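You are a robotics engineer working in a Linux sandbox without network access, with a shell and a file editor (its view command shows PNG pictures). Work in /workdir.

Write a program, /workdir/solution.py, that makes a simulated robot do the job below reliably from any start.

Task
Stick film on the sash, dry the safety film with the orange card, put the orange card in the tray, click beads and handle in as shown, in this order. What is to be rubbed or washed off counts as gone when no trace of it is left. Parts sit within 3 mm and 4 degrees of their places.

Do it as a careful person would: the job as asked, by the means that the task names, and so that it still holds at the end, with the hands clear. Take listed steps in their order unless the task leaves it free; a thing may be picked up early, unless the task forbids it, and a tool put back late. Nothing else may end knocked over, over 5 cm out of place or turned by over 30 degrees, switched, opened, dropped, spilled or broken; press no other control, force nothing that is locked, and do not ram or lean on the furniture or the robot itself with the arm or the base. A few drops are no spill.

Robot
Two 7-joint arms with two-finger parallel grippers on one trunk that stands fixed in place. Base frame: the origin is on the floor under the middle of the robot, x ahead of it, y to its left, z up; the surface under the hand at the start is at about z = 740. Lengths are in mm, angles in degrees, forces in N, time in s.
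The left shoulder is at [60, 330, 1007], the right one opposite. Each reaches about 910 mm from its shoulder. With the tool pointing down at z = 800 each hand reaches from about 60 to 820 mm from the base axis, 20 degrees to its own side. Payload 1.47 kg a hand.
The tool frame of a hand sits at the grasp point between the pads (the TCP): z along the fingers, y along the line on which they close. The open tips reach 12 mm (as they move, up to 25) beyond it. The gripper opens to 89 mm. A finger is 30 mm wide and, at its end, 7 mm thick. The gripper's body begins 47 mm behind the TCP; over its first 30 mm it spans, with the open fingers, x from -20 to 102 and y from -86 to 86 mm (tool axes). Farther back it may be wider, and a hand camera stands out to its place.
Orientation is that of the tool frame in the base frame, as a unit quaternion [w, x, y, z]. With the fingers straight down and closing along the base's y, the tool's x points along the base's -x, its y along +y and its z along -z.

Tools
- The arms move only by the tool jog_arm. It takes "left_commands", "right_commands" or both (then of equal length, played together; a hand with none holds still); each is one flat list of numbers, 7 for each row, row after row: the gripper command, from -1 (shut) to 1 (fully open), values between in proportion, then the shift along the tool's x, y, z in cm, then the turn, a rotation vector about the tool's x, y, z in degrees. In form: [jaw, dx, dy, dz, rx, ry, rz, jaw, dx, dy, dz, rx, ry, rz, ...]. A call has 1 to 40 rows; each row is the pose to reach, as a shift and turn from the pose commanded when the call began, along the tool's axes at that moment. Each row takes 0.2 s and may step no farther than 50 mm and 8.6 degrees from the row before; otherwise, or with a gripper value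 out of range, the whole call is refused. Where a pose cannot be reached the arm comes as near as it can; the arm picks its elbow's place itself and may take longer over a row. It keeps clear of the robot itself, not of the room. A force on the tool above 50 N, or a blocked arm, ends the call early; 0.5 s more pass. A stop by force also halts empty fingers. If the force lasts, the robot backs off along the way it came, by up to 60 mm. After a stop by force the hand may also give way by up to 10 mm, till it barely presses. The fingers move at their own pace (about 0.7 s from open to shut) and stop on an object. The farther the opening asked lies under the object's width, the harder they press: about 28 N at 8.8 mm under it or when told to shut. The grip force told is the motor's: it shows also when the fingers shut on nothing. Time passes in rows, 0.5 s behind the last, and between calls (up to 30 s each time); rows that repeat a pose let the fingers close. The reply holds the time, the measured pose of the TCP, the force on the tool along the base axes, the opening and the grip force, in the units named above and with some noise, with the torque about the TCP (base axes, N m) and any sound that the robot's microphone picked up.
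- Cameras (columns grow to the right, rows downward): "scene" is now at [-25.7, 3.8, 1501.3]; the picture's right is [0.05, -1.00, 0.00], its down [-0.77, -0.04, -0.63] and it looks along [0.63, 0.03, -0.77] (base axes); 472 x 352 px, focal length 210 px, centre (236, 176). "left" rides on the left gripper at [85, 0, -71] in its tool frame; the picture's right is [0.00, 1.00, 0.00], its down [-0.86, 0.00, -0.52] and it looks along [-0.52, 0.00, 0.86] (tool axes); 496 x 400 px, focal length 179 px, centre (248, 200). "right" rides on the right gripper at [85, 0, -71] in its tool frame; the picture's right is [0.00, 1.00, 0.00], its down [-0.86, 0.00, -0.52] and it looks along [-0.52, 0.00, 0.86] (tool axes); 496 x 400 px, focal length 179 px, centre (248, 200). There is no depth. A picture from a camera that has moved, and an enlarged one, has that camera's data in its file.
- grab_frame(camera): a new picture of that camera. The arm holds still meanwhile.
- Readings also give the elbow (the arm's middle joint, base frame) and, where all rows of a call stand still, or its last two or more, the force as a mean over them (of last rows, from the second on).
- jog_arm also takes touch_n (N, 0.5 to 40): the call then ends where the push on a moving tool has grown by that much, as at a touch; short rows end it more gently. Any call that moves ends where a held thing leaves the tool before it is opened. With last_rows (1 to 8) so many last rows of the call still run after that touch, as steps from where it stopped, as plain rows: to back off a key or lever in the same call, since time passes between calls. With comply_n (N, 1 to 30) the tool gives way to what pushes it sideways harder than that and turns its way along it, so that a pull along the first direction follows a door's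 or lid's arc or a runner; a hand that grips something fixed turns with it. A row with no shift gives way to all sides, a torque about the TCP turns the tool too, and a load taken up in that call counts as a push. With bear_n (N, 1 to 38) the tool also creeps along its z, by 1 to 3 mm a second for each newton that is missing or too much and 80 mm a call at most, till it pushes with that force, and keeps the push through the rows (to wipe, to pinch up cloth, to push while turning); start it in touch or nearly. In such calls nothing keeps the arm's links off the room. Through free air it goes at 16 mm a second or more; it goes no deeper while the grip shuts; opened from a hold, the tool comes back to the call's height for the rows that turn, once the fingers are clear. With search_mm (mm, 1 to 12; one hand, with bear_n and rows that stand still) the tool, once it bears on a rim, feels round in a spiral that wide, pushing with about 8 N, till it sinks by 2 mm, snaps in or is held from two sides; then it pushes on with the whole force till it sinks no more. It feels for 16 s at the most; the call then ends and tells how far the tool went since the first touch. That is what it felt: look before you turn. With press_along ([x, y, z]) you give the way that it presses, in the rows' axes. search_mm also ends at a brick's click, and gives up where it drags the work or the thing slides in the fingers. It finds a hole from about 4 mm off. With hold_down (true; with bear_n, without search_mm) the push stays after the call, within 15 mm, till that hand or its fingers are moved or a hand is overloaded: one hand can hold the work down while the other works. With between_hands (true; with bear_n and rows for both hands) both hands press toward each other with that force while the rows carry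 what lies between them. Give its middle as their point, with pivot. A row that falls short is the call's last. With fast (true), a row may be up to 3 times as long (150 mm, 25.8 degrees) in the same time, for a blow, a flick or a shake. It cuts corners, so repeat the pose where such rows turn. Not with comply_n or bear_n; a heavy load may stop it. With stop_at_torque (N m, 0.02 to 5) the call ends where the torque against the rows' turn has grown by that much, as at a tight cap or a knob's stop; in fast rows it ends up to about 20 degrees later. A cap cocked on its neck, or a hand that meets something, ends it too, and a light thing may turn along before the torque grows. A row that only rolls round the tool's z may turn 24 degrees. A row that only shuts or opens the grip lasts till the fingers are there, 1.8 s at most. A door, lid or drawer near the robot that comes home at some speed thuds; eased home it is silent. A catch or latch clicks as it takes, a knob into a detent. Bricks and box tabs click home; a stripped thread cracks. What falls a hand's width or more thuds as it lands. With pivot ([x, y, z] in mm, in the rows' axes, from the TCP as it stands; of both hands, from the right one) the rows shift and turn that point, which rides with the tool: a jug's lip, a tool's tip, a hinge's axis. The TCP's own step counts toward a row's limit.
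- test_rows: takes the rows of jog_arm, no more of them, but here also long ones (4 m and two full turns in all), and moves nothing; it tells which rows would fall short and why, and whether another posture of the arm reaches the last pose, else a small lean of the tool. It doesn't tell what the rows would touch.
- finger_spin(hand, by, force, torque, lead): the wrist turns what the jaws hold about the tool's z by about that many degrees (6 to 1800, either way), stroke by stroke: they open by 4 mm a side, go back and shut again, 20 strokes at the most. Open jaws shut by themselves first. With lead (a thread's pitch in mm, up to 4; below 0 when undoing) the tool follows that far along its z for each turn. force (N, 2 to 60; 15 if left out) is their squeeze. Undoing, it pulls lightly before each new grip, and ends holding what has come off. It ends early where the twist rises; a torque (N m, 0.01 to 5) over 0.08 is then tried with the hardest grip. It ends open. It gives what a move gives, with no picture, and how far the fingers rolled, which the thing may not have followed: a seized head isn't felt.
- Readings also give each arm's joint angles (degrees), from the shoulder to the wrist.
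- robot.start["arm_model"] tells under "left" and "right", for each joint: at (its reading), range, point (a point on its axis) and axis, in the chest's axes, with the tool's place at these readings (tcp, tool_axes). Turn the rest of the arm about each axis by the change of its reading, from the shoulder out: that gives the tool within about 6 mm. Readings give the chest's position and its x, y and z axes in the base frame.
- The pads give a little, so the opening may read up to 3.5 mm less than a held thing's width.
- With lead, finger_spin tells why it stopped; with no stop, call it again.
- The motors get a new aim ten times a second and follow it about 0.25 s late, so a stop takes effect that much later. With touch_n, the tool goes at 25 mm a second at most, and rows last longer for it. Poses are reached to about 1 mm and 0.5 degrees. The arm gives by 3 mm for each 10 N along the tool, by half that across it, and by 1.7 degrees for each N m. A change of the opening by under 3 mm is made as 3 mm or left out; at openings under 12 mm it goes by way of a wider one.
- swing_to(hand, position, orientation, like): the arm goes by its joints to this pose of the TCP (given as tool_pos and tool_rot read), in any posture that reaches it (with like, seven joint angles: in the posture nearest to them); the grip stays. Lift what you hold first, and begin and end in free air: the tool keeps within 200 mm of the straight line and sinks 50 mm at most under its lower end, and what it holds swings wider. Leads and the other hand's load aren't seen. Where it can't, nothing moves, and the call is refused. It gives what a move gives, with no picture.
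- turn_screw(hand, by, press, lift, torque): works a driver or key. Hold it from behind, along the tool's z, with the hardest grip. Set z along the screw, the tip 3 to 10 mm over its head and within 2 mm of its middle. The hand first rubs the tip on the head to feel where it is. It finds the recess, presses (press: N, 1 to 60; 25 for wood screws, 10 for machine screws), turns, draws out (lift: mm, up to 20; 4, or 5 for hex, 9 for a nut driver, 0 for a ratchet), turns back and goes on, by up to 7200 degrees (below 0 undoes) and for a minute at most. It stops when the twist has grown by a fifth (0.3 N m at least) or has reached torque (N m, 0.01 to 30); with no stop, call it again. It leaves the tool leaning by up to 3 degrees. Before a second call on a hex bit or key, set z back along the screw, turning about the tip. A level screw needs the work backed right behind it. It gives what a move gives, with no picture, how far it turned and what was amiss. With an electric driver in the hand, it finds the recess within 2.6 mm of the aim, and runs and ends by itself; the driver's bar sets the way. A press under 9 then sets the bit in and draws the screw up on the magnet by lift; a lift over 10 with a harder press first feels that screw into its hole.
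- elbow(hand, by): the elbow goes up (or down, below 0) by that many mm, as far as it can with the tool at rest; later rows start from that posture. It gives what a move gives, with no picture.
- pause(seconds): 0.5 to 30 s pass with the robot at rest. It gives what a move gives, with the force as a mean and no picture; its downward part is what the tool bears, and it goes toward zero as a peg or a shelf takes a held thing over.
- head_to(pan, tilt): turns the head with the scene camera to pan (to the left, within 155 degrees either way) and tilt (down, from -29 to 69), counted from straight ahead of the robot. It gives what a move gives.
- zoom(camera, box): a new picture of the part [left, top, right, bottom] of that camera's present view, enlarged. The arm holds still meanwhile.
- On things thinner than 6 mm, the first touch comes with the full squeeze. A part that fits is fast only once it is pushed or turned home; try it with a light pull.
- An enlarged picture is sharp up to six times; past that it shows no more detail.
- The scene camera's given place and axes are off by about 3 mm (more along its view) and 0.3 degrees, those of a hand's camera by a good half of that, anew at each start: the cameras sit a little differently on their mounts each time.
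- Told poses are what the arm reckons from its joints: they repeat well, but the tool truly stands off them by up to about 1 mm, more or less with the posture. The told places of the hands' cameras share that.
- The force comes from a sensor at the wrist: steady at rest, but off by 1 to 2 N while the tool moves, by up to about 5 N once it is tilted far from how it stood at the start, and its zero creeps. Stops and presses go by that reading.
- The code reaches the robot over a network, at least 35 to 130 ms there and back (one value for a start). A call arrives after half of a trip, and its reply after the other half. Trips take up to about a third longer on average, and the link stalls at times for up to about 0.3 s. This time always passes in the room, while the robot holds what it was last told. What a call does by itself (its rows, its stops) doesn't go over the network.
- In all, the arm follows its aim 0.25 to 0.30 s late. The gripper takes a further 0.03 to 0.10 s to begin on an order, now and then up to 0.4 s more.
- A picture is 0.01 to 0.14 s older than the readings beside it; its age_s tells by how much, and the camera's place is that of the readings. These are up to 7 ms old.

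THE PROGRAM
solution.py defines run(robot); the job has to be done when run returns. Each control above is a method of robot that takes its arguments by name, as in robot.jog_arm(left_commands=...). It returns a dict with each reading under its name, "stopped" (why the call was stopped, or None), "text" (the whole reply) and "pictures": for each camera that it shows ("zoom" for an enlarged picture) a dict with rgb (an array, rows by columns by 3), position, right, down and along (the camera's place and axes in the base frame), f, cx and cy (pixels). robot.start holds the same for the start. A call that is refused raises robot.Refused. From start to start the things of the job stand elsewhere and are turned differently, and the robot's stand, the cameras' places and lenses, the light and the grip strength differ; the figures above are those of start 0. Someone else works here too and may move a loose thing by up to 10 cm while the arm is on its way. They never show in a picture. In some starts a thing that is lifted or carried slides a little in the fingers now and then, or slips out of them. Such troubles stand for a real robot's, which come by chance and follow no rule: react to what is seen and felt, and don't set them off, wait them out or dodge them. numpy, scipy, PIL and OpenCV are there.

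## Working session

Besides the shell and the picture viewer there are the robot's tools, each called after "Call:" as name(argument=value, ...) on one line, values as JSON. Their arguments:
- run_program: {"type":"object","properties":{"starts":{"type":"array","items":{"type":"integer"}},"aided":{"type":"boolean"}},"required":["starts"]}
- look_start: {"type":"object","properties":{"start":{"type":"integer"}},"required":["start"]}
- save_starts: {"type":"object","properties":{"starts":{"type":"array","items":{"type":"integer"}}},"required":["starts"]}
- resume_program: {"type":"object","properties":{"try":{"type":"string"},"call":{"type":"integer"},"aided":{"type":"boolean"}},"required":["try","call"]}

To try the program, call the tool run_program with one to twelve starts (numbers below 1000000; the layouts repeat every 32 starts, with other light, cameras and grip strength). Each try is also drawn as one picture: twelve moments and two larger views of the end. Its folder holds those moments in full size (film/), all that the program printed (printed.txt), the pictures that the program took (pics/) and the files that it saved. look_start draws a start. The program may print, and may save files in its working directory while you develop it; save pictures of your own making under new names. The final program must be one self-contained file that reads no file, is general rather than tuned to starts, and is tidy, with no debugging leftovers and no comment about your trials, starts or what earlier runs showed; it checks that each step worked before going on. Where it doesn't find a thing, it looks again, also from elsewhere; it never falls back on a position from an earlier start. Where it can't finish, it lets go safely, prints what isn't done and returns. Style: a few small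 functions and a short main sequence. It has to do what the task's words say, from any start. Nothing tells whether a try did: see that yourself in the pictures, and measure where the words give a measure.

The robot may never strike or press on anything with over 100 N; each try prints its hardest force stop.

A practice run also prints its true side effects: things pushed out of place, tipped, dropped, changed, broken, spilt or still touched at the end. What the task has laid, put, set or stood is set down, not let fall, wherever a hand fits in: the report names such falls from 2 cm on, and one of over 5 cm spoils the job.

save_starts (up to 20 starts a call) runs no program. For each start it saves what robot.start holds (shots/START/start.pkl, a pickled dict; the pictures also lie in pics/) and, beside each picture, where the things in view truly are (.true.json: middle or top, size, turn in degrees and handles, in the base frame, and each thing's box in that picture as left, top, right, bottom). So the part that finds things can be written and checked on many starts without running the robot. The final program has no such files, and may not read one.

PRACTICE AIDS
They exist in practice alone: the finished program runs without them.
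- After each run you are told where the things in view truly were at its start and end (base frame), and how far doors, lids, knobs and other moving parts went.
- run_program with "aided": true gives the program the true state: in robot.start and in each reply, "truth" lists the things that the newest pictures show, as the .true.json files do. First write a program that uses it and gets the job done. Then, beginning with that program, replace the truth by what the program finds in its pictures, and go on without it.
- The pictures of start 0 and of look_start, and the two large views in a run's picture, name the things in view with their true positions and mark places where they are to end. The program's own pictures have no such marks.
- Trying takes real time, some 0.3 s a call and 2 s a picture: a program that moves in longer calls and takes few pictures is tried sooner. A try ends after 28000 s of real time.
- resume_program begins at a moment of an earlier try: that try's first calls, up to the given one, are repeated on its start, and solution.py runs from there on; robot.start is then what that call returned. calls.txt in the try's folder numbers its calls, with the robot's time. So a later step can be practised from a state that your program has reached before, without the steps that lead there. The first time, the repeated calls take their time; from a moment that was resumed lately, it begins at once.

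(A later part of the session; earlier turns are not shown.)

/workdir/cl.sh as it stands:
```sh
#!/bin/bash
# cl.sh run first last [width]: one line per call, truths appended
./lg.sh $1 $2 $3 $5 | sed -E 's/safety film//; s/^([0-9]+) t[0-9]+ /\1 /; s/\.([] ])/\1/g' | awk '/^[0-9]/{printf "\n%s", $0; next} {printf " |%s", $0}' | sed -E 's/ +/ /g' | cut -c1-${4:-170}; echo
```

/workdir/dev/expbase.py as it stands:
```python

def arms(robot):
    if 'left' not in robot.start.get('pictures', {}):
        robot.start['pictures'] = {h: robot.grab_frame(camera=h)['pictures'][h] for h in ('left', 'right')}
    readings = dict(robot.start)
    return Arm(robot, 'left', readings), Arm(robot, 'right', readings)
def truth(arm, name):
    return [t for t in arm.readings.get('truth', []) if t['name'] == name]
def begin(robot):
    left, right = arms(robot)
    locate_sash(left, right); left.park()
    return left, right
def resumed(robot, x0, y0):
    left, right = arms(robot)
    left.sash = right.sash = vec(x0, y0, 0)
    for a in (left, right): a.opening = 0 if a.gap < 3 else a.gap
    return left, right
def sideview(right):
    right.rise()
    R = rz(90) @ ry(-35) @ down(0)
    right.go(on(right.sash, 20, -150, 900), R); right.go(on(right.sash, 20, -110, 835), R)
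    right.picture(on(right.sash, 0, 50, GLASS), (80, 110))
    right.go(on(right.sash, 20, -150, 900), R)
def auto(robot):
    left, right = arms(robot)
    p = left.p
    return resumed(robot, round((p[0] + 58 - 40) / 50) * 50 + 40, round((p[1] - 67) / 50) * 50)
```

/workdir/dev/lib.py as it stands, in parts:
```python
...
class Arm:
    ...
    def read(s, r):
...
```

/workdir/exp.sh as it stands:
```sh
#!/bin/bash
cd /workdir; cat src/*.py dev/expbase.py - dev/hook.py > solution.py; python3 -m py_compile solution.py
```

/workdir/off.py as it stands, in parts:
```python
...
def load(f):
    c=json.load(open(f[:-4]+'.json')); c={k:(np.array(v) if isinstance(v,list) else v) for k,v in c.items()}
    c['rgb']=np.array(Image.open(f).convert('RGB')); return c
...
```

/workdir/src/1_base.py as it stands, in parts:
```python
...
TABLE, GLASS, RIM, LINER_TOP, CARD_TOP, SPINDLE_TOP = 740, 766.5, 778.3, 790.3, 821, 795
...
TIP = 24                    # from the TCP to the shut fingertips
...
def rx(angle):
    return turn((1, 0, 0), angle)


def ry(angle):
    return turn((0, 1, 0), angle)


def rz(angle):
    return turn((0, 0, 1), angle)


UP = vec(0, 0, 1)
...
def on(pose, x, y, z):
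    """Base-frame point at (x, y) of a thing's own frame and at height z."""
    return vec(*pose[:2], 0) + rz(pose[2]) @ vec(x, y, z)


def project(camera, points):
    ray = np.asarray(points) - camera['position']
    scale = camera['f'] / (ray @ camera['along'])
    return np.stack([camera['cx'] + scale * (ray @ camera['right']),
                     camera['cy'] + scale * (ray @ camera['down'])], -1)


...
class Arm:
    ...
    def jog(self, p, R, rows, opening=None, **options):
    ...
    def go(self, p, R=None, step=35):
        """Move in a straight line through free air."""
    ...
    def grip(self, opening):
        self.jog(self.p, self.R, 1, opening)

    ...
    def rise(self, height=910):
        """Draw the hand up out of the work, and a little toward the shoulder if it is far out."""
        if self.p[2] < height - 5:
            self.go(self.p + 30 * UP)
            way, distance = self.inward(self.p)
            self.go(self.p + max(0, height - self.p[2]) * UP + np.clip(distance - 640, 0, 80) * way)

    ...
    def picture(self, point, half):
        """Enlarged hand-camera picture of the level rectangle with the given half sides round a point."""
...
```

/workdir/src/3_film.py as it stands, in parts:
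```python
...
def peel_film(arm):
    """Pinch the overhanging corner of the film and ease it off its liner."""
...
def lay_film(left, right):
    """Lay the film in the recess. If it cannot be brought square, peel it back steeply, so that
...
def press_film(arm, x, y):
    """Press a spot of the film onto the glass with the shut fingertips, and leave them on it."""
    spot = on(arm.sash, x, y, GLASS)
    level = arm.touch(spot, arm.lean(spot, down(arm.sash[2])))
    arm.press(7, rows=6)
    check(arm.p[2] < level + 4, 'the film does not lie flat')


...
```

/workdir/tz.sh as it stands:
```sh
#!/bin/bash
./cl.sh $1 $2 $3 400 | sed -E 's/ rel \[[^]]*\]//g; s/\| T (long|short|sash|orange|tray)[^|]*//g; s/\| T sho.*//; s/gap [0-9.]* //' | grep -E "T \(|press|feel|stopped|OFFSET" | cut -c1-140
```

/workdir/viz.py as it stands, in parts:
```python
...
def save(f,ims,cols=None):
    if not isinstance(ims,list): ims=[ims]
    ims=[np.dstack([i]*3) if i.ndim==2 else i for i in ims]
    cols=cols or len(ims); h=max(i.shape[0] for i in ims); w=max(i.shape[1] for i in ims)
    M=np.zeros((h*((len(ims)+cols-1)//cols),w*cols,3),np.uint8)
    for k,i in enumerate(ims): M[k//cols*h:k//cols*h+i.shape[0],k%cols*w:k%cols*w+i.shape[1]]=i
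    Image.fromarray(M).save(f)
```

View /workdir/tmp/m.png

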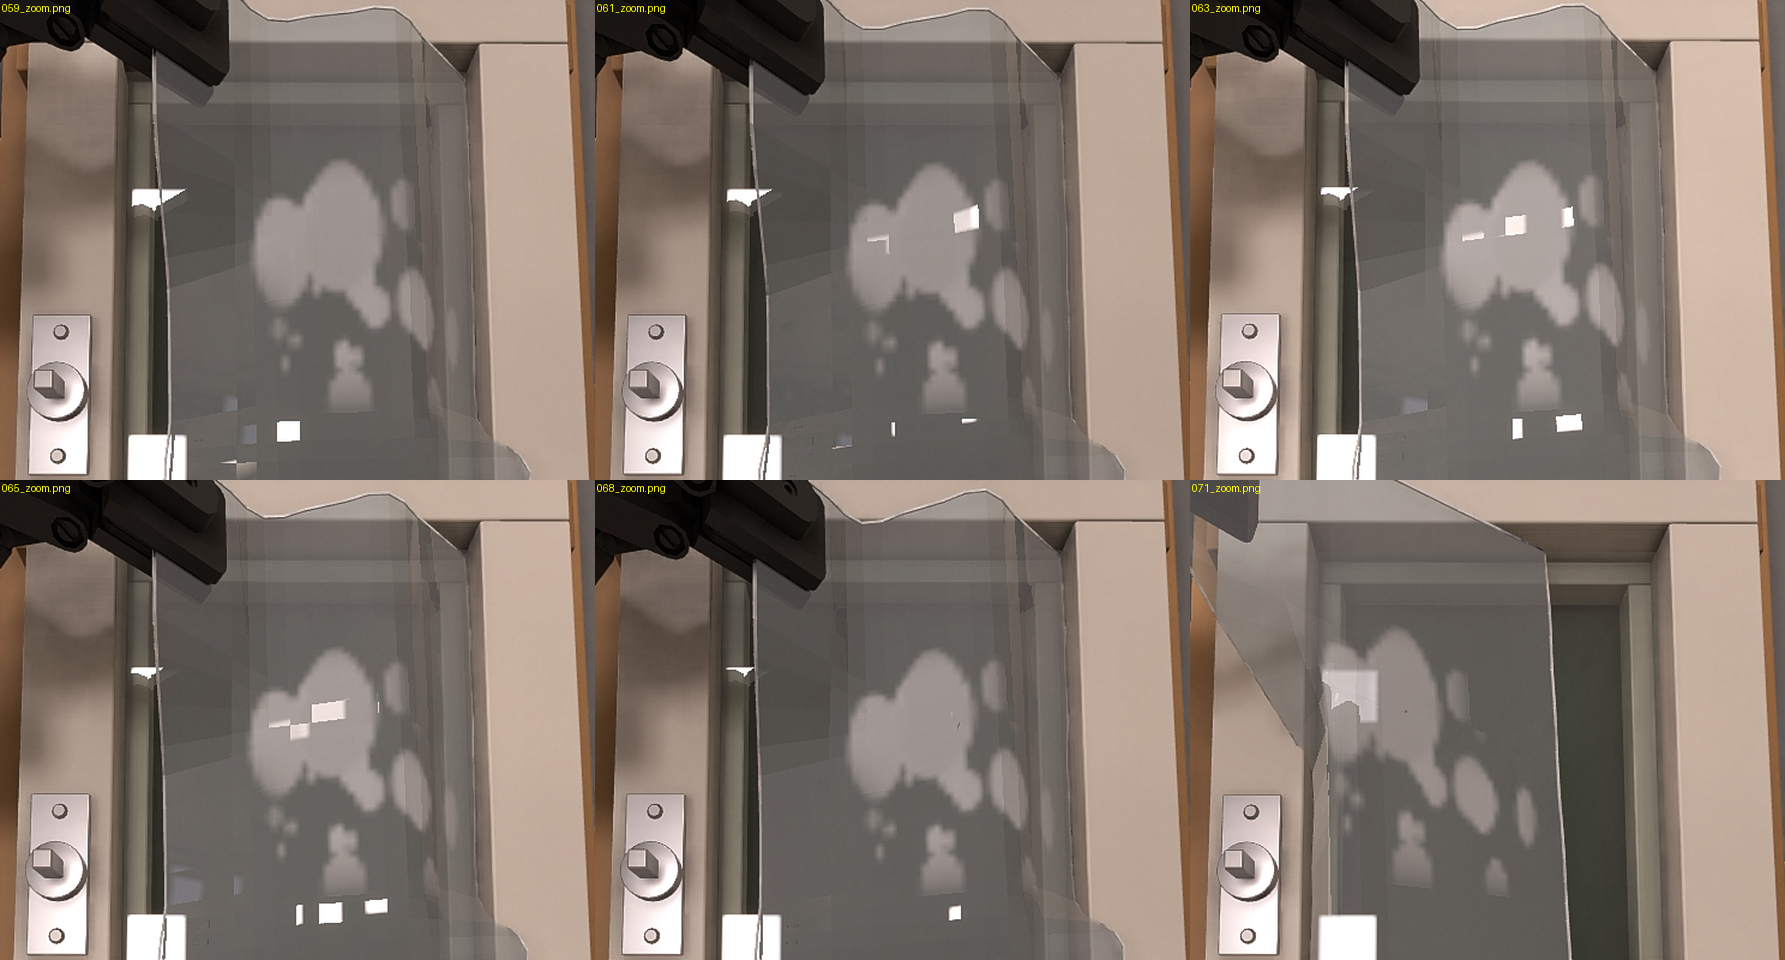

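```bash
cd /workdir; cat > prof.py <<'E'
import glob,json,sys,numpy as np,cv2
from PIL import Image
exec(open('src/1_base.py').read())
rows=[]
n=int(sys.argv[1])
for a in sys.argv[2:]:
    s,x0,y0=a.split(','); x0,y0=int(x0),int(y0)
    fs=sorted(glob.glob('runs/%s/pics/*zoom.png'%s))[-n:]
    col=[]
    for f in fs:
        c=json.load(open(f[:-4]+'.json')); c={k:np.array(v) for k,v in c.items()}
        im=np.array(Image.open(f).convert('RGB'))
        Y,Z=np.meshgrid(np.arange(110,-110,-.4),np.arange(792,758,-.35))
        P=np.stack([np.full(Y.shape,x0+68.),Y+y0,Z],-1); px=(project(c,P)-.5).astype('float32')
        col.append(cv2.remap(im,px[...,0],px[...,1],cv2.INTER_CUBIC))
    rows.append(np.vstack(col))
Image.fromarray(np.hstack(rows)).save('tmp/m.png')
E
python3 prof.py 8 073_start162,590,0 073_start166,590,0
```

```text
(no output)
```

View /workdir/tmp/m.png

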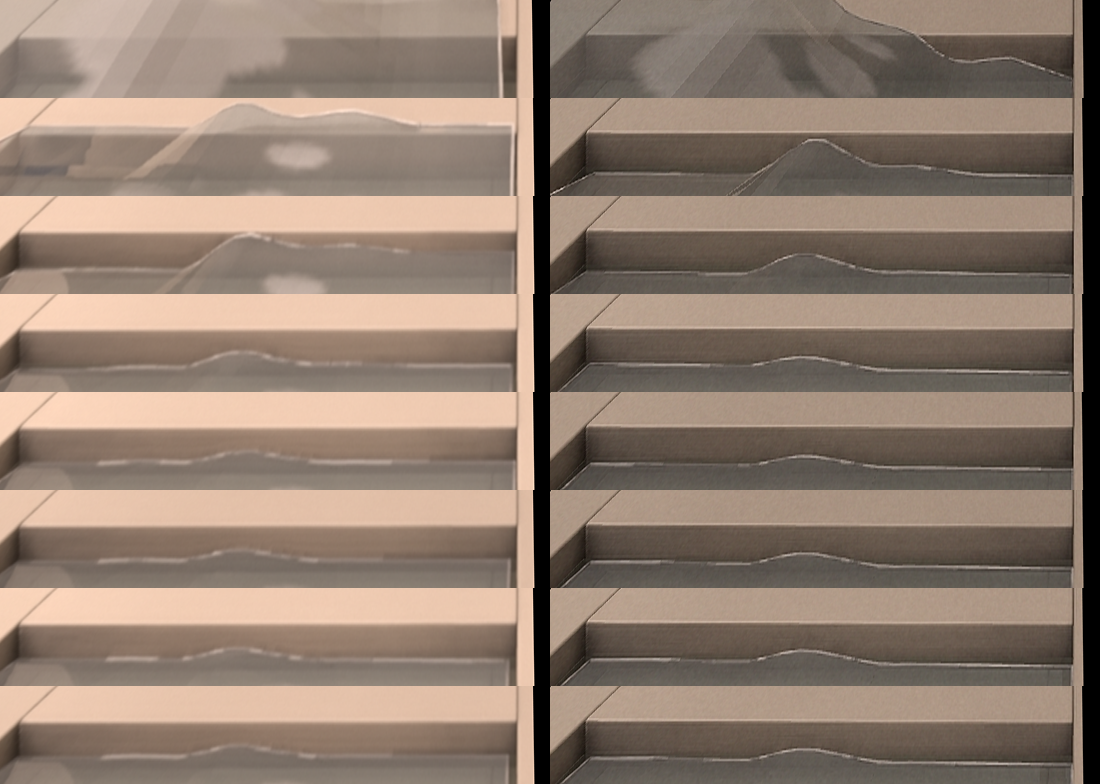

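```bash
cd /workdir; ./exp.sh <<'E'
def run(robot):
    left, right = resumed(robot, 590, 0)
    def shot(): right.picture(on(right.sash, 60, 0, GLASS + 5), (25, 105))
    shot()
    p, R = left.p, left.R
    tip = p + TIP * R[:, 2]
    for yaw, pitch, roll in ((1.5, 0, 0), (3, 0, 0), (6, 0, 0), (0, 0, 0), (0, -8, 0), (0, 8, 0), (0, 0, 0), (0, 0, 8), (0, 0, -8)):
        R1 = rz(yaw) @ rx(roll) @ ry(pitch) @ R
        left.go(tip - TIP * R1[:, 2], R1); shot()
E
```

```text
(no output)
```

Call:
resume_program(try="073_start166", call=50, aided=true)

```text
start 166: the program ran to its end; ended at 92 s after 21 calls; force stops 0; side effects: sash film is still touched; picture: runs/074_start166/film.png
truly, at the start (base frame, mm): safety film middle [644.0, 310.0, 790.0], turned -90.0 degrees; orange card middle [463.0, 235.0, 785.0], turned -90.0 degrees; tray top [524.0, 433.0, 744.0], turned -84.0 degrees; long bead middle [557.0, -244.0, 745.0], turned 159.0 degrees; short bead middle [626.0, -430.0, 745.0], turned 71.0 degrees; long bead middle [698.0, -353.0, 745.0], turned -170.0 degrees; short bead middle [759.0, -135.0, 745.0], turned 174.0 degrees; sash handle middle [437.0, 2.0, 749.0], turned -76.0 degrees; small sash middle [590.0, 0.0, 773.0], turned -90.0 degrees; drip tray middle [524.0, 433.0, 751.0], turned -84.0 degrees
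truly, at the end (base frame, mm): safety film middle [589.0, 0.0, 789.0], turned -85.0 degrees; orange card middle [463.0, 235.0, 785.0], turned -90.0 degrees; long bead middle [557.0, -244.0, 745.0], turned 159.0 degrees; short bead middle [626.0, -430.0, 745.0], turned 71.0 degrees; long bead middle [698.0, -353.0, 745.0], turned -170.0 degrees; short bead middle [759.0, -135.0, 745.0], turned 174.0 degrees; sash handle middle [437.0, 2.0, 749.0], turned -76.0 degrees; small sash middle [590.0, 0.0, 773.0], turned -90.0 degrees; drip tray middle [524.0, 433.0, 751.0], turned -84.0 degrees; sash leaflet middle [918.0, 7.0, 873.0], turned -91.0 degrees
```

Call:
resume_program(try="073_start162", call=50, aided=true)

```text
start 162: the program ran to its end; ended at 94 s after 22 calls; force stops 0; side effects: sash film is still touched; picture: runs/075_start162/film.png
truly, at the start (base frame, mm): safety film middle [644.0, 310.0, 790.0], turned -90.0 degrees; orange card middle [463.0, 235.0, 785.0], turned -90.0 degrees; tray top [513.0, 432.0, 744.0], turned -101.0 degrees; long bead middle [665.0, -368.0, 745.0], turned -114.0 degrees; short bead middle [452.0, -220.0, 745.0], turned 71.0 degrees; long bead middle [767.0, -136.0, 745.0], turned -106.0 degrees; short bead middle [428.0, -57.0, 745.0], turned -170.0 degrees; sash handle middle [483.0, -343.0, 749.0], turned -128.0 degrees; small sash middle [590.0, 0.0, 773.0], turned -90.0 degrees; drip tray middle [513.0, 432.0, 751.0], turned -101.0 degrees
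truly, at the end (base frame, mm): safety film middle [591.0, 0.0, 788.0], turned -88.0 degrees; orange card middle [463.0, 235.0, 785.0], turned -90.0 degrees; long bead middle [665.0, -368.0, 745.0], turned -114.0 degrees; short bead middle [452.0, -220.0, 745.0], turned 71.0 degrees; long bead middle [767.0, -136.0, 745.0], turned -106.0 degrees; short bead middle [428.0, -57.0, 745.0], turned -170.0 degrees; sash handle middle [483.0, -343.0, 749.0], turned -128.0 degrees; small sash middle [590.0, 0.0, 773.0], turned -90.0 degrees; drip tray middle [513.0, 432.0, 751.0], turned -101.0 degrees; sash leaflet middle [935.0, -13.0, 873.0], turned -88.0 degrees
```

```bash
cd /workdir; ./tz.sh 074_start166 1 70 | grep " l "; ./tz.sh 075_start162 1 70 | grep " l "; python3 prof.py 10 074_start166,590,0 075_start162,590,0
```

```text
2 l go [532.9 65.4 802.4] F [0 1 0] | T (589, -1, 784) -90 7 (766, 802)
4 l go [532.2 65 802.2] F [-4 1 0] | T (589, -1, 785) -90 9 (766, 804)
6 l go [532.4 64.6 802.6] F [-4 3 1] | T (589, 0, 786) -91 13 (766, 806)
8 l go [535.8 66 803.9] F [0 0 0] | T (590, 0, 787) -86 28 (766, 807)
10 l go [531.9 66.7 800.2] F [2 1 0] | T (588, -2, 790) -81 41 (766, 813)
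12 l go [536.9 67.7 804.6] F [5 1 -1] | T (584, 1, 794) -79 46 (766, 821)
14 l go [533.3 65.4 803.3] F [5 1 0] | T (584, -1, 794) -79 47 (766, 822)
16 l go [531.4 63.1 800.9] F [0 1 0] | T (548, -3, 813) -79 103 (766, 859)
18 l go [532.6 67.2 802.9] F [0 0 0] | T (588, -1, 789) -84 30 (766, 812)
2 l go [533.1 66.6 803.4] F [0 1 -2] | T (592, -1, 785) -89 8 (766, 803)
4 l go [534 65.5 802.9] F [0 -1 -1] | T (593, 0, 785) -88 13 (766, 803)
6 l go [533.5 64 804.3] F [-1 -4 -2] | T (594, 0, 785) -87 14 (766, 804)
8 l go [534.3 70.8 801.7] F [0 0 -2] | T (591, 2, 784) -90 12 (766, 802)
9 l go [534.5 67.6 803] F [0 1 -1] | T (590, 0, 785) -90 16 (766, 803)
11 l go [531.5 67.1 801.1] F [0 1 -2] | T (590, -1, 784) -89 20 (766, 801)
13 l go [536.1 68.2 805] F [0 1 -1] | T (588, 0, 786) -88 26 (766, 805)
15 l go [533.6 67.4 803.5] F [0 1 -1] | T (589, 0, 785) -89 21 (766, 803)
17 l go [534.7 65.7 803.1] F [1 0 -1] | T (591, 0, 786) -92 9 (766, 806)
19 l go [532.9 69.1 802.9] F [0 1 -1] | T (591, 0, 788) -87 23 (766, 809)
```

View /workdir/tmp/m.png

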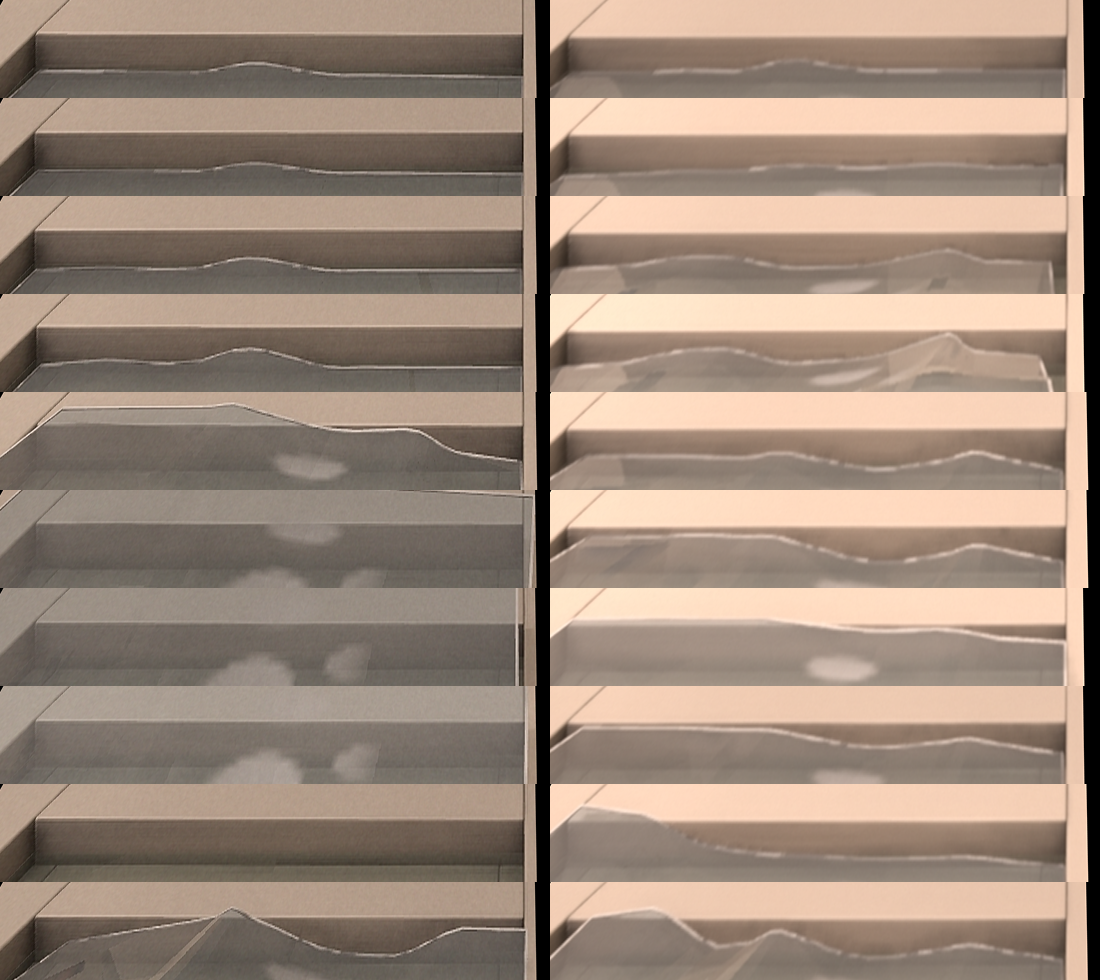

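```bash
cd /workdir; ./exp.sh <<'E'
def run(robot):
    left, right = begin(robot)
    def shot(): left.picture(on(left.sash, 68, 10, GLASS + 4), (12, 75))
    peel_film(left); lay_film(left, right)
    shot()
    press_film(right, 45, -73); press_film(right, 45, -35)
    shot()
    for k in range(3):
        left.jog(left.p, rz(.6) @ left.R, 2); shot()
    left.grip(12); shot()
    left.go(left.p - 50 * left.R[:, 2], step=5); shot()
    left.rise(940)
    right.go(right.p + 30 * UP)
E
```

```text
(no output)
```

Call:
run_program(starts=[162,163,166,161,169,135], aided=true)

```text
start 162: the program ran to its end; ended at 109 s after 72 calls; force stops 0; side effects: none; picture: runs/076_start162/film.png
truly, at the start (base frame, mm): safety film middle [644.0, 310.0, 790.0], turned -90.0 degrees; orange card middle [463.0, 235.0, 785.0], turned -90.0 degrees; tray top [513.0, 432.0, 744.0], turned -101.0 degrees; long bead middle [665.0, -368.0, 745.0], turned -114.0 degrees; short bead middle [452.0, -220.0, 745.0], turned 71.0 degrees; long bead middle [767.0, -136.0, 745.0], turned -106.0 degrees; short bead middle [428.0, -57.0, 745.0], turned -170.0 degrees; sash handle middle [483.0, -343.0, 749.0], turned -128.0 degrees; small sash middle [590.0, 0.0, 773.0], turned -90.0 degrees; drip tray middle [513.0, 432.0, 751.0], turned -101.0 degrees
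truly, at the end (base frame, mm): safety film middle [591.0, 0.0, 767.0], turned -90.0 degrees; orange card middle [463.0, 235.0, 785.0], turned -90.0 degrees; tray top [513.0, 432.0, 744.0], turned -101.0 degrees; long bead middle [665.0, -368.0, 745.0], turned -114.0 degrees; short bead middle [452.0, -220.0, 745.0], turned 71.0 degrees; long bead middle [767.0, -136.0, 745.0], turned -106.0 degrees; short bead middle [428.0, -57.0, 745.0], turned -170.0 degrees; sash handle middle [483.0, -343.0, 749.0], turned -128.0 degrees; small sash middle [590.0, 0.0, 773.0], turned -90.0 degrees; sash leaflet middle [935.0, -13.0, 873.0], turned -88.0 degrees; drip tray middle [513.0, 432.0, 751.0], turned -101.0 degrees

start 163: the program ran to its end; ended at 109 s after 72 calls; force stops 0; side effects: none; picture: runs/076_start163/film.png
truly, at the start (base frame, mm): safety film middle [594.0, 160.0, 790.0], turned -90.0 degrees; orange card middle [413.0, 85.0, 785.0], turned -90.0 degrees; tray top [434.0, 233.0, 744.0], turned -89.0 degrees; long bead middle [592.0, -569.0, 745.0], turned 17.0 degrees; short bead middle [380.0, -224.0, 745.0], turned 164.0 degrees; long bead middle [678.0, -410.0, 745.0], turned 67.0 degrees; short bead middle [590.0, -411.0, 745.0], turned 9.0 degrees; sash handle middle [497.0, -393.0, 749.0], turned -44.0 degrees; drip tray middle [434.0, 233.0, 751.0], turned -89.0 degrees; small sash middle [540.0, -150.0, 773.0], turned -90.0 degrees
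truly, at the end (base frame, mm): safety film middle [541.0, -152.0, 767.0], turned -90.0 degrees; orange card middle [413.0, 85.0, 785.0], turned -90.0 degrees; tray top [434.0, 233.0, 744.0], turned -89.0 degrees; long bead middle [592.0, -569.0, 745.0], turned 17.0 degrees; short bead middle [380.0, -224.0, 745.0], turned 164.0 degrees; long bead middle [678.0, -410.0, 745.0], turned 67.0 degrees; short bead middle [590.0, -411.0, 745.0], turned 9.0 degrees; sash handle middle [497.0, -393.0, 749.0], turned -44.0 degrees; small sash middle [540.0, -150.0, 773.0], turned -90.0 degrees; sash leaflet middle [853.0, -145.0, 873.0], turned -87.0 degrees; drip tray middle [434.0, 233.0, 751.0], turned -89.0 degrees

start 166: the program ran to its end; ended at 112 s after 76 calls; force stops 0; side effects: none; picture: runs/076_start166/film.png
truly, at the start (base frame, mm): safety film middle [644.0, 310.0, 790.0], turned -90.0 degrees; orange card middle [463.0, 235.0, 785.0], turned -90.0 degrees; tray top [524.0, 433.0, 744.0], turned -84.0 degrees; long bead middle [557.0, -244.0, 745.0], turned 159.0 degrees; short bead middle [626.0, -430.0, 745.0], turned 71.0 degrees; long bead middle [698.0, -353.0, 745.0], turned -170.0 degrees; short bead middle [759.0, -135.0, 745.0], turned 174.0 degrees; sash handle middle [437.0, 2.0, 749.0], turned -76.0 degrees; small sash middle [590.0, 0.0, 773.0], turned -90.0 degrees; drip tray middle [524.0, 433.0, 751.0], turned -84.0 degrees
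truly, at the end (base frame, mm): safety film middle [591.0, 0.0, 767.0], turned -89.0 degrees; orange card middle [463.0, 235.0, 785.0], turned -90.0 degrees; tray top [524.0, 433.0, 744.0], turned -84.0 degrees; long bead middle [557.0, -244.0, 745.0], turned 159.0 degrees; long bead middle [698.0, -353.0, 745.0], turned -170.0 degrees; short bead middle [759.0, -135.0, 745.0], turned 174.0 degrees; sash handle middle [437.0, 2.0, 749.0], turned -76.0 degrees; small sash middle [590.0, 0.0, 773.0], turned -90.0 degrees; sash leaflet middle [918.0, 7.0, 873.0], turned -91.0 degrees; drip tray middle [524.0, 433.0, 751.0], turned -84.0 degrees

start 161: the program ran to its end; ended at 101 s after 69 calls; force stops 0; side effects: the physics blew up; picture: runs/076_start161/film.png
truly, at the start (base frame, mm): safety film middle [644.0, 210.0, 790.0], turned -90.0 degrees; orange card middle [463.0, 135.0, 785.0], turned -90.0 degrees; tray top [458.0, 302.0, 744.0], turned -87.0 degrees; long bead middle [491.0, -311.0, 745.0], turned -4.0 degrees; short bead middle [538.0, -455.0, 745.0], turned -3.0 degrees; long bead middle [738.0, -444.0, 750.0], turned -94.0 degrees; short bead middle [439.0, -118.0, 745.0], turned -1.0 degrees; sash handle middle [788.0, -418.0, 749.0], turned 104.0 degrees; small sash middle [590.0, -100.0, 773.0], turned -90.0 degrees; drip tray middle [458.0, 302.0, 751.0], turned -87.0 degrees
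GAVE UP stopped in row 1: the simulation cannot go on; the commanded pose is now the measured one

start 169: the program ran to its end; ended at 113 s after 72 calls; force stops 0; side effects: none; picture: runs/076_start169/film.png
truly, at the start (base frame, mm): safety film middle [694.0, 310.0, 790.0], turned -90.0 degrees; orange card middle [513.0, 235.0, 785.0], turned -90.0 degrees; tray top [521.0, 414.0, 744.0], turned -103.0 degrees; long bead middle [559.0, -447.0, 745.0], turned -78.0 degrees; short bead middle [798.0, -334.0, 745.0], turned -170.0 degrees; long bead middle [674.0, -205.0, 745.0], turned -175.0 degrees; short bead middle [705.0, -311.0, 745.0], turned -143.0 degrees; sash handle middle [479.0, -225.0, 749.0], turned -102.0 degrees; drip tray middle [521.0, 414.0, 751.0], turned -103.0 degrees
truly, at the end (base frame, mm): safety film middle [640.0, -1.0, 767.0], turned -91.0 degrees; orange card middle [513.0, 235.0, 785.0], turned -90.0 degrees; tray top [521.0, 414.0, 744.0], turned -103.0 degrees; long bead middle [559.0, -447.0, 745.0], turned -78.0 degrees; short bead middle [798.0, -334.0, 745.0], turned -170.0 degrees; long bead middle [674.0, -205.0, 745.0], turned -175.0 degrees; short bead middle [705.0, -311.0, 745.0], turned -143.0 degrees; sash handle middle [479.0, -225.0, 749.0], turned -102.0 degrees; small sash middle [640.0, 0.0, 773.0], turned -90.0 degrees; sash leaflet middle [924.0, -19.0, 873.0], turned -89.0 degrees; drip tray middle [521.0, 414.0, 751.0], turned -103.0 degrees

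start 135: the program ran to its end; ended at 109 s after 72 calls; force stops 0; side effects: none; picture: runs/076_start135/film.png
truly, at the start (base frame, mm): safety film middle [594.0, 210.0, 790.0], turned -90.0 degrees; orange card middle [413.0, 135.0, 785.0], turned -90.0 degrees; tray top [410.0, 277.0, 744.0], turned -96.0 degrees; long bead middle [643.0, -398.0, 745.0], turned 114.0 degrees; short bead middle [472.0, -369.0, 745.0], turned 89.0 degrees; long bead middle [486.0, -530.0, 745.0], turned 65.0 degrees; short bead middle [588.0, -273.0, 745.0], turned -93.0 degrees; sash handle middle [787.0, -368.0, 749.0], turned 175.0 degrees; small sash middle [540.0, -100.0, 773.0], turned -90.0 degrees; drip tray middle [410.0, 277.0, 751.0], turned -96.0 degrees
truly, at the end (base frame, mm): safety film middle [539.0, -101.0, 767.0], turned -90.0 degrees; orange card middle [413.0, 135.0, 785.0], turned -90.0 degrees; tray top [410.0, 277.0, 744.0], turned -96.0 degrees; long bead middle [643.0, -398.0, 745.0], turned 114.0 degrees; short bead middle [472.0, -369.0, 745.0], turned 89.0 degrees; long bead middle [486.0, -530.0, 745.0], turned 65.0 degrees; short bead middle [588.0, -273.0, 745.0], turned -93.0 degrees; sash handle middle [787.0, -368.0, 749.0], turned 175.0 degrees; small sash middle [540.0, -100.0, 773.0], turned -90.0 degrees; sash leaflet middle [823.0, -90.0, 873.0], turned -91.0 degrees; drip tray middle [410.0, 277.0, 751.0], turned -96.0 degrees
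```

```bash
cd /workdir; for s in 162 163 166 161 169 135; do ./tz.sh 076_start$s 42 170 | grep -E "T \(|OFFS" | tail -5 | sed -E 's/ F \[[^]]*\]//' | tr '\n' ';' | cut -c1-420; echo; done; sed -i 's/np.arange(110,-110,-.4),np.arange(792,758,-.35)/np.arange(85,-60,-.45),np.arange(780,760,-.3)/' prof.py; python3 prof.py 7 076_start162,590,0 076_start163,540,-150 076_start166,590,0 076_start161,590,-100 076_start169,640,0 076_start135,540,-100
```

```text
59 l [533.3 68 803.2] | T (592, 0, 785) -90 7 (766, 803);61 l [533.1 67.8 803.9] | T (592, 0, 785) -89 9 (766, 804);65 l grip [533.6 69 803.8] | T (591, 0, 783) -90 4 (766, 799);67 l go [495.1 67.6 835.2] | T (591, 0, 767) -90 1 (766, 768);71 r go [635.3 -33.2 815.7] | T (591, 0, 767) -90 0 (766, 767);

57 r press_film/press {'b': 7} [586.3 -185.3 791.1] | T (541, -152, 785) -90 10 (766, 803);61 l [482 -82.7 803] | T (541, -152, 784) -90 9 (766, 802);65 l grip [482.3 -82.8 803.4] | T (541, -151, 782) -90 9 (766, 798);67 l go [444.3 -83 835.1] | T (541, -152, 768) -90 4 (766, 770);71 r go [585.9 -184.8 817.7] | T (541, -152, 767) -90 0 (766, 767);

64 l shot/picture [532.7 66.3 803.6] | T (591, 0, 785) -89 8 (766, 803);67 l [532.3 66 803.2] | T (591, 0, 784) -89 8 (766, 802);69 l grip [532.5 66.3 803.2] | T (591, 0, 782) -89 7 (766, 798);71 l go [494.4 66.5 834.9] | T (591, 0, 768) -89 4 (766, 770);75 r go [635.6 -35.2 816.9] | T (591, 0, 767) -89 0 (766, 767);

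62 l shot/picture [531.1 -33.4 802.9] | T (589, -101, 784) -90 7 (766, 802);63 l [530.7 -34 803.6] | T (590, -101, 785) -90 8 (766, 803);65 l [530.3 -34.2 802.6] | T (590, -101, 784) -90 7 (766, 802);67 l grip [531.8 -33.1 802.9] | T (590, -100, 782) -90 3 (766, 798);69 l go [198.8 3.8 914.3] stopped in row 1: the simulation cannot go on; the commanded pose is now the measured one | T (;

57 r press_film/press {'b': 7} [685.7 -34.5 790.7] | T (640, -2, 785) -91 8 (766, 803);63 l [583.8 67.7 802.8] | T (640, -1, 785) -91 8 (766, 803);65 l grip [583.9 68.5 802.8] | T (640, -1, 783) -91 8 (766, 799);67 l go [545.7 67.9 834.8] | T (640, -1, 768) -91 4 (766, 770);71 r go [685.3 -34.9 816.1] | T (640, -1, 767) -91 0 (766, 767);

42 l unroll_film/feel {'t': 2} [482.1 -31.4 804.4] TOUCH | T (539, -102, 785) -91 11 (766, 804);44 r look_from/go [480.9 -187.2 929.5] | T (539, -102, 785) -91 10 (766, 804);65 l grip [481.7 -31.1 803.5] | T (539, -101, 783) -90 3 (766, 799);67 l go [443 -31.9 835.9] | T (539, -101, 768) -90 2 (766, 769);71 r go [584 -135 816.4] | T (539, -101, 767) -90 0 (766, 767);
```

View /workdir/tmp/m.png

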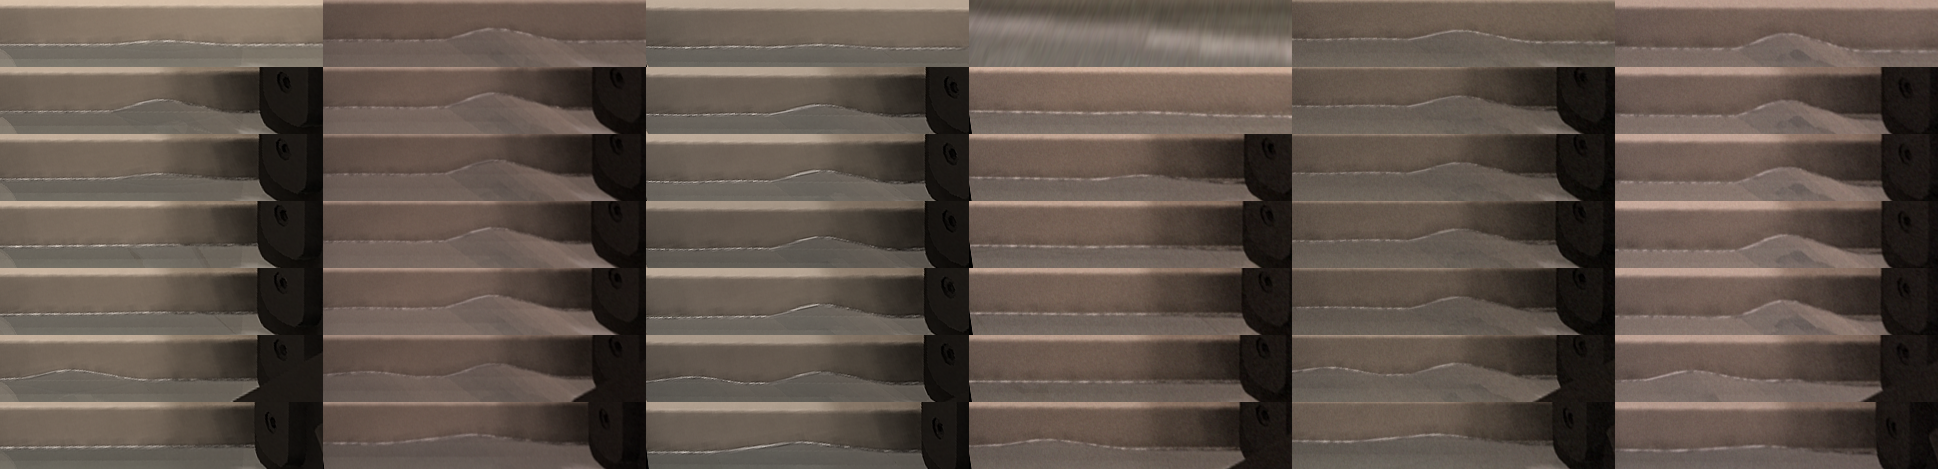

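```bash
cd /workdir; for s in 163 169 135 166; do grep -E "press_film/press|shot" runs/076_start$s/log.txt | head -4 | cut -c1-30 | tr '\n' ';'; echo; done; ./exp.sh <<'E'
def run(robot):
    left, right = auto(robot)
    def shot(): left.picture(on(left.sash, 68, 10, GLASS + 4), (12, 75))
    shot()
    press_film(right, 45, 5); shot()
    right.go(right.p + 30 * UP); shot()
    press_film(right, 45, 35); shot()
    left.grip(12); shot()
    left.go(left.p - 50 * left.R[:, 2], step=5); shot()
    left.rise(940)
    right.go(right.p + 30 * UP)
E
```

```text
46 t82 l shot/picture  [482.3 ;51 t90 r press_film/press {'b';57 t98 r press_film/press {'b';58 t98 l shot/picture  [482.4 ;
46 t81 l shot/picture  [584.2 ;51 t91 r press_film/press {'b';57 t100 r press_film/press {'b;58 t100 l shot/picture  [584.1;
46 t78 l shot/picture  [482.  ;51 t88 r press_film/press {'b';57 t97 r press_film/press {'b';58 t97 l shot/picture  [482.  ;
50 t80 l shot/picture  [533.2 ;55 t89 r press_film/press {'b';61 t98 r press_film/press {'b';62 t98 l shot/picture  [532.7 ;
```

Call:
resume_program(try="076_start163", call=58, aided=true)

```text
start 163: the program ran to its end; ended at 101 s after 8 calls; force stops 0; side effects: none; picture: runs/077_start163/film.png
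truly, at the start (base frame, mm): safety film middle [594.0, 160.0, 790.0], turned -90.0 degrees; orange card middle [413.0, 85.0, 785.0], turned -90.0 degrees; tray top [434.0, 233.0, 744.0], turned -89.0 degrees; long bead middle [592.0, -569.0, 745.0], turned 17.0 degrees; short bead middle [380.0, -224.0, 745.0], turned 164.0 degrees; long bead middle [678.0, -410.0, 745.0], turned 67.0 degrees; short bead middle [590.0, -411.0, 745.0], turned 9.0 degrees; sash handle middle [497.0, -393.0, 749.0], turned -44.0 degrees; drip tray middle [434.0, 233.0, 751.0], turned -89.0 degrees; small sash middle [540.0, -150.0, 773.0], turned -90.0 degrees
truly, at the end (base frame, mm): safety film middle [594.0, 160.0, 790.0], turned -90.0 degrees; orange card middle [405.0, 97.0, 784.0], turned -90.0 degrees; tray top [434.0, 233.0, 744.0], turned -89.0 degrees; short bead middle [380.0, -224.0, 745.0], turned 164.0 degrees; long bead middle [678.0, -410.0, 745.0], turned 67.0 degrees; short bead middle [590.0, -411.0, 745.0], turned 9.0 degrees; sash handle middle [497.0, -393.0, 749.0], turned -44.0 degrees; drip tray middle [434.0, 233.0, 751.0], turned -89.0 degrees; small sash middle [540.0, -150.0, 773.0], turned -90.0 degrees
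GAVE UP the fingers met nothing
```

Call:
resume_program(try="076_start135", call=58, aided=true)

```text
start 135: the program ran to its end; ended at 125 s after 27 calls; force stops 0; side effects: none; picture: runs/078_start135/film.png
truly, at the start (base frame, mm): safety film middle [594.0, 210.0, 790.0], turned -90.0 degrees; orange card middle [413.0, 135.0, 785.0], turned -90.0 degrees; tray top [410.0, 277.0, 744.0], turned -96.0 degrees; long bead middle [643.0, -398.0, 745.0], turned 114.0 degrees; short bead middle [472.0, -369.0, 745.0], turned 89.0 degrees; long bead middle [486.0, -530.0, 745.0], turned 65.0 degrees; short bead middle [588.0, -273.0, 745.0], turned -93.0 degrees; sash handle middle [787.0, -368.0, 749.0], turned 175.0 degrees; small sash middle [540.0, -100.0, 773.0], turned -90.0 degrees; drip tray middle [410.0, 277.0, 751.0], turned -96.0 degrees
truly, at the end (base frame, mm): safety film middle [539.0, -101.0, 767.0], turned -90.0 degrees; orange card middle [413.0, 135.0, 785.0], turned -90.0 degrees; tray top [410.0, 277.0, 744.0], turned -96.0 degrees; long bead middle [643.0, -398.0, 745.0], turned 114.0 degrees; short bead middle [472.0, -369.0, 745.0], turned 89.0 degrees; long bead middle [486.0, -530.0, 745.0], turned 65.0 degrees; short bead middle [588.0, -273.0, 745.0], turned -93.0 degrees; sash handle middle [787.0, -368.0, 749.0], turned 175.0 degrees; small sash middle [540.0, -100.0, 773.0], turned -90.0 degrees; sash leaflet middle [823.0, -90.0, 873.0], turned -91.0 degrees; drip tray middle [410.0, 277.0, 751.0], turned -96.0 degrees
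```

```bash
cd /workdir; ./tz.sh 077_start163 1 70; ./tz.sh 078_start135 1 70;  python3 prof.py 6 077_start163,540,-150 078_start135,540,-100
```

```text
1 l shot/picture [231.9 191.9 864.2] F [0 0 0] | T (594, 160, 790) -90 0 (790, 791) 
6 r touch/feel {'t': 3} [334.4 105.2 778.6] F [0 0 0] | FAILED the fingers met nothing
1 l shot/picture [481.9 -31.3 804] F [0 3 0] | T (539, -102, 785) -91 10 (766, 804) 
6 r touch/feel {'t': 3} [584.7 -94.3 795.8] F [0 0 0] TOUCH | T (539, -102, 785) -91 6 (766, 803)
7 r press_film/press {'b': 7} [585.3 -93.9 791.4] F [-3 0 7] | T (540, -102, 785) -90 9 (766, 803)
14 r touch/go [584.6 -64.7 825.5] F [0 1 0] | T (539, -102, 785) -91 7 (766, 803)
15 r touch/feel {'t': 3} [586.3 -64.8 791.6] F [0 0 0] TOUCH | T (539, -102, 785) -90 8 (766, 803)
16 r press_film/press {'b': 7} [586.2 -64.8 791.5] F [-1 -1 6] 
17 l shot/picture [482 -30.9 802.9] F [0 4 -1] | T (539, -102, 785) -90 9 (766, 803)
18 l grip [481.8 -30.9 803] F [-1 4 -1] | T (539, -102, 782) -90 8 (766, 798)
20 l go [443.4 -30.3 835.5] F [-1 3 -1] | T (539, -101, 768) -90 4 (766, 770)
24 r go [583.9 -65.8 815] F [0 0 -1] | T (539, -101, 767) -90 0 (766, 767)Traceback (most recent call last):
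  File "/workdir/prof.py", line 17, in <module>
    Image.fromarray(np.hstack(rows)).save('tmp/m.png')
                    ~~~~~~~~~^^^^^^
    return _nx.concatenate(arrs, 1, dtype=dtype, casting=casting)
           ~~~~~~~~~~~~~~~^^^^^^^^^^^^^^^^^^^^^^^^^^^^^^^^^^^^^^^
ValueError: all the input array dimensions except for the concatenation axis must match exactly, but along dimension 0, the array at index 0 has size 134 and the array at index 1 has size 402
```

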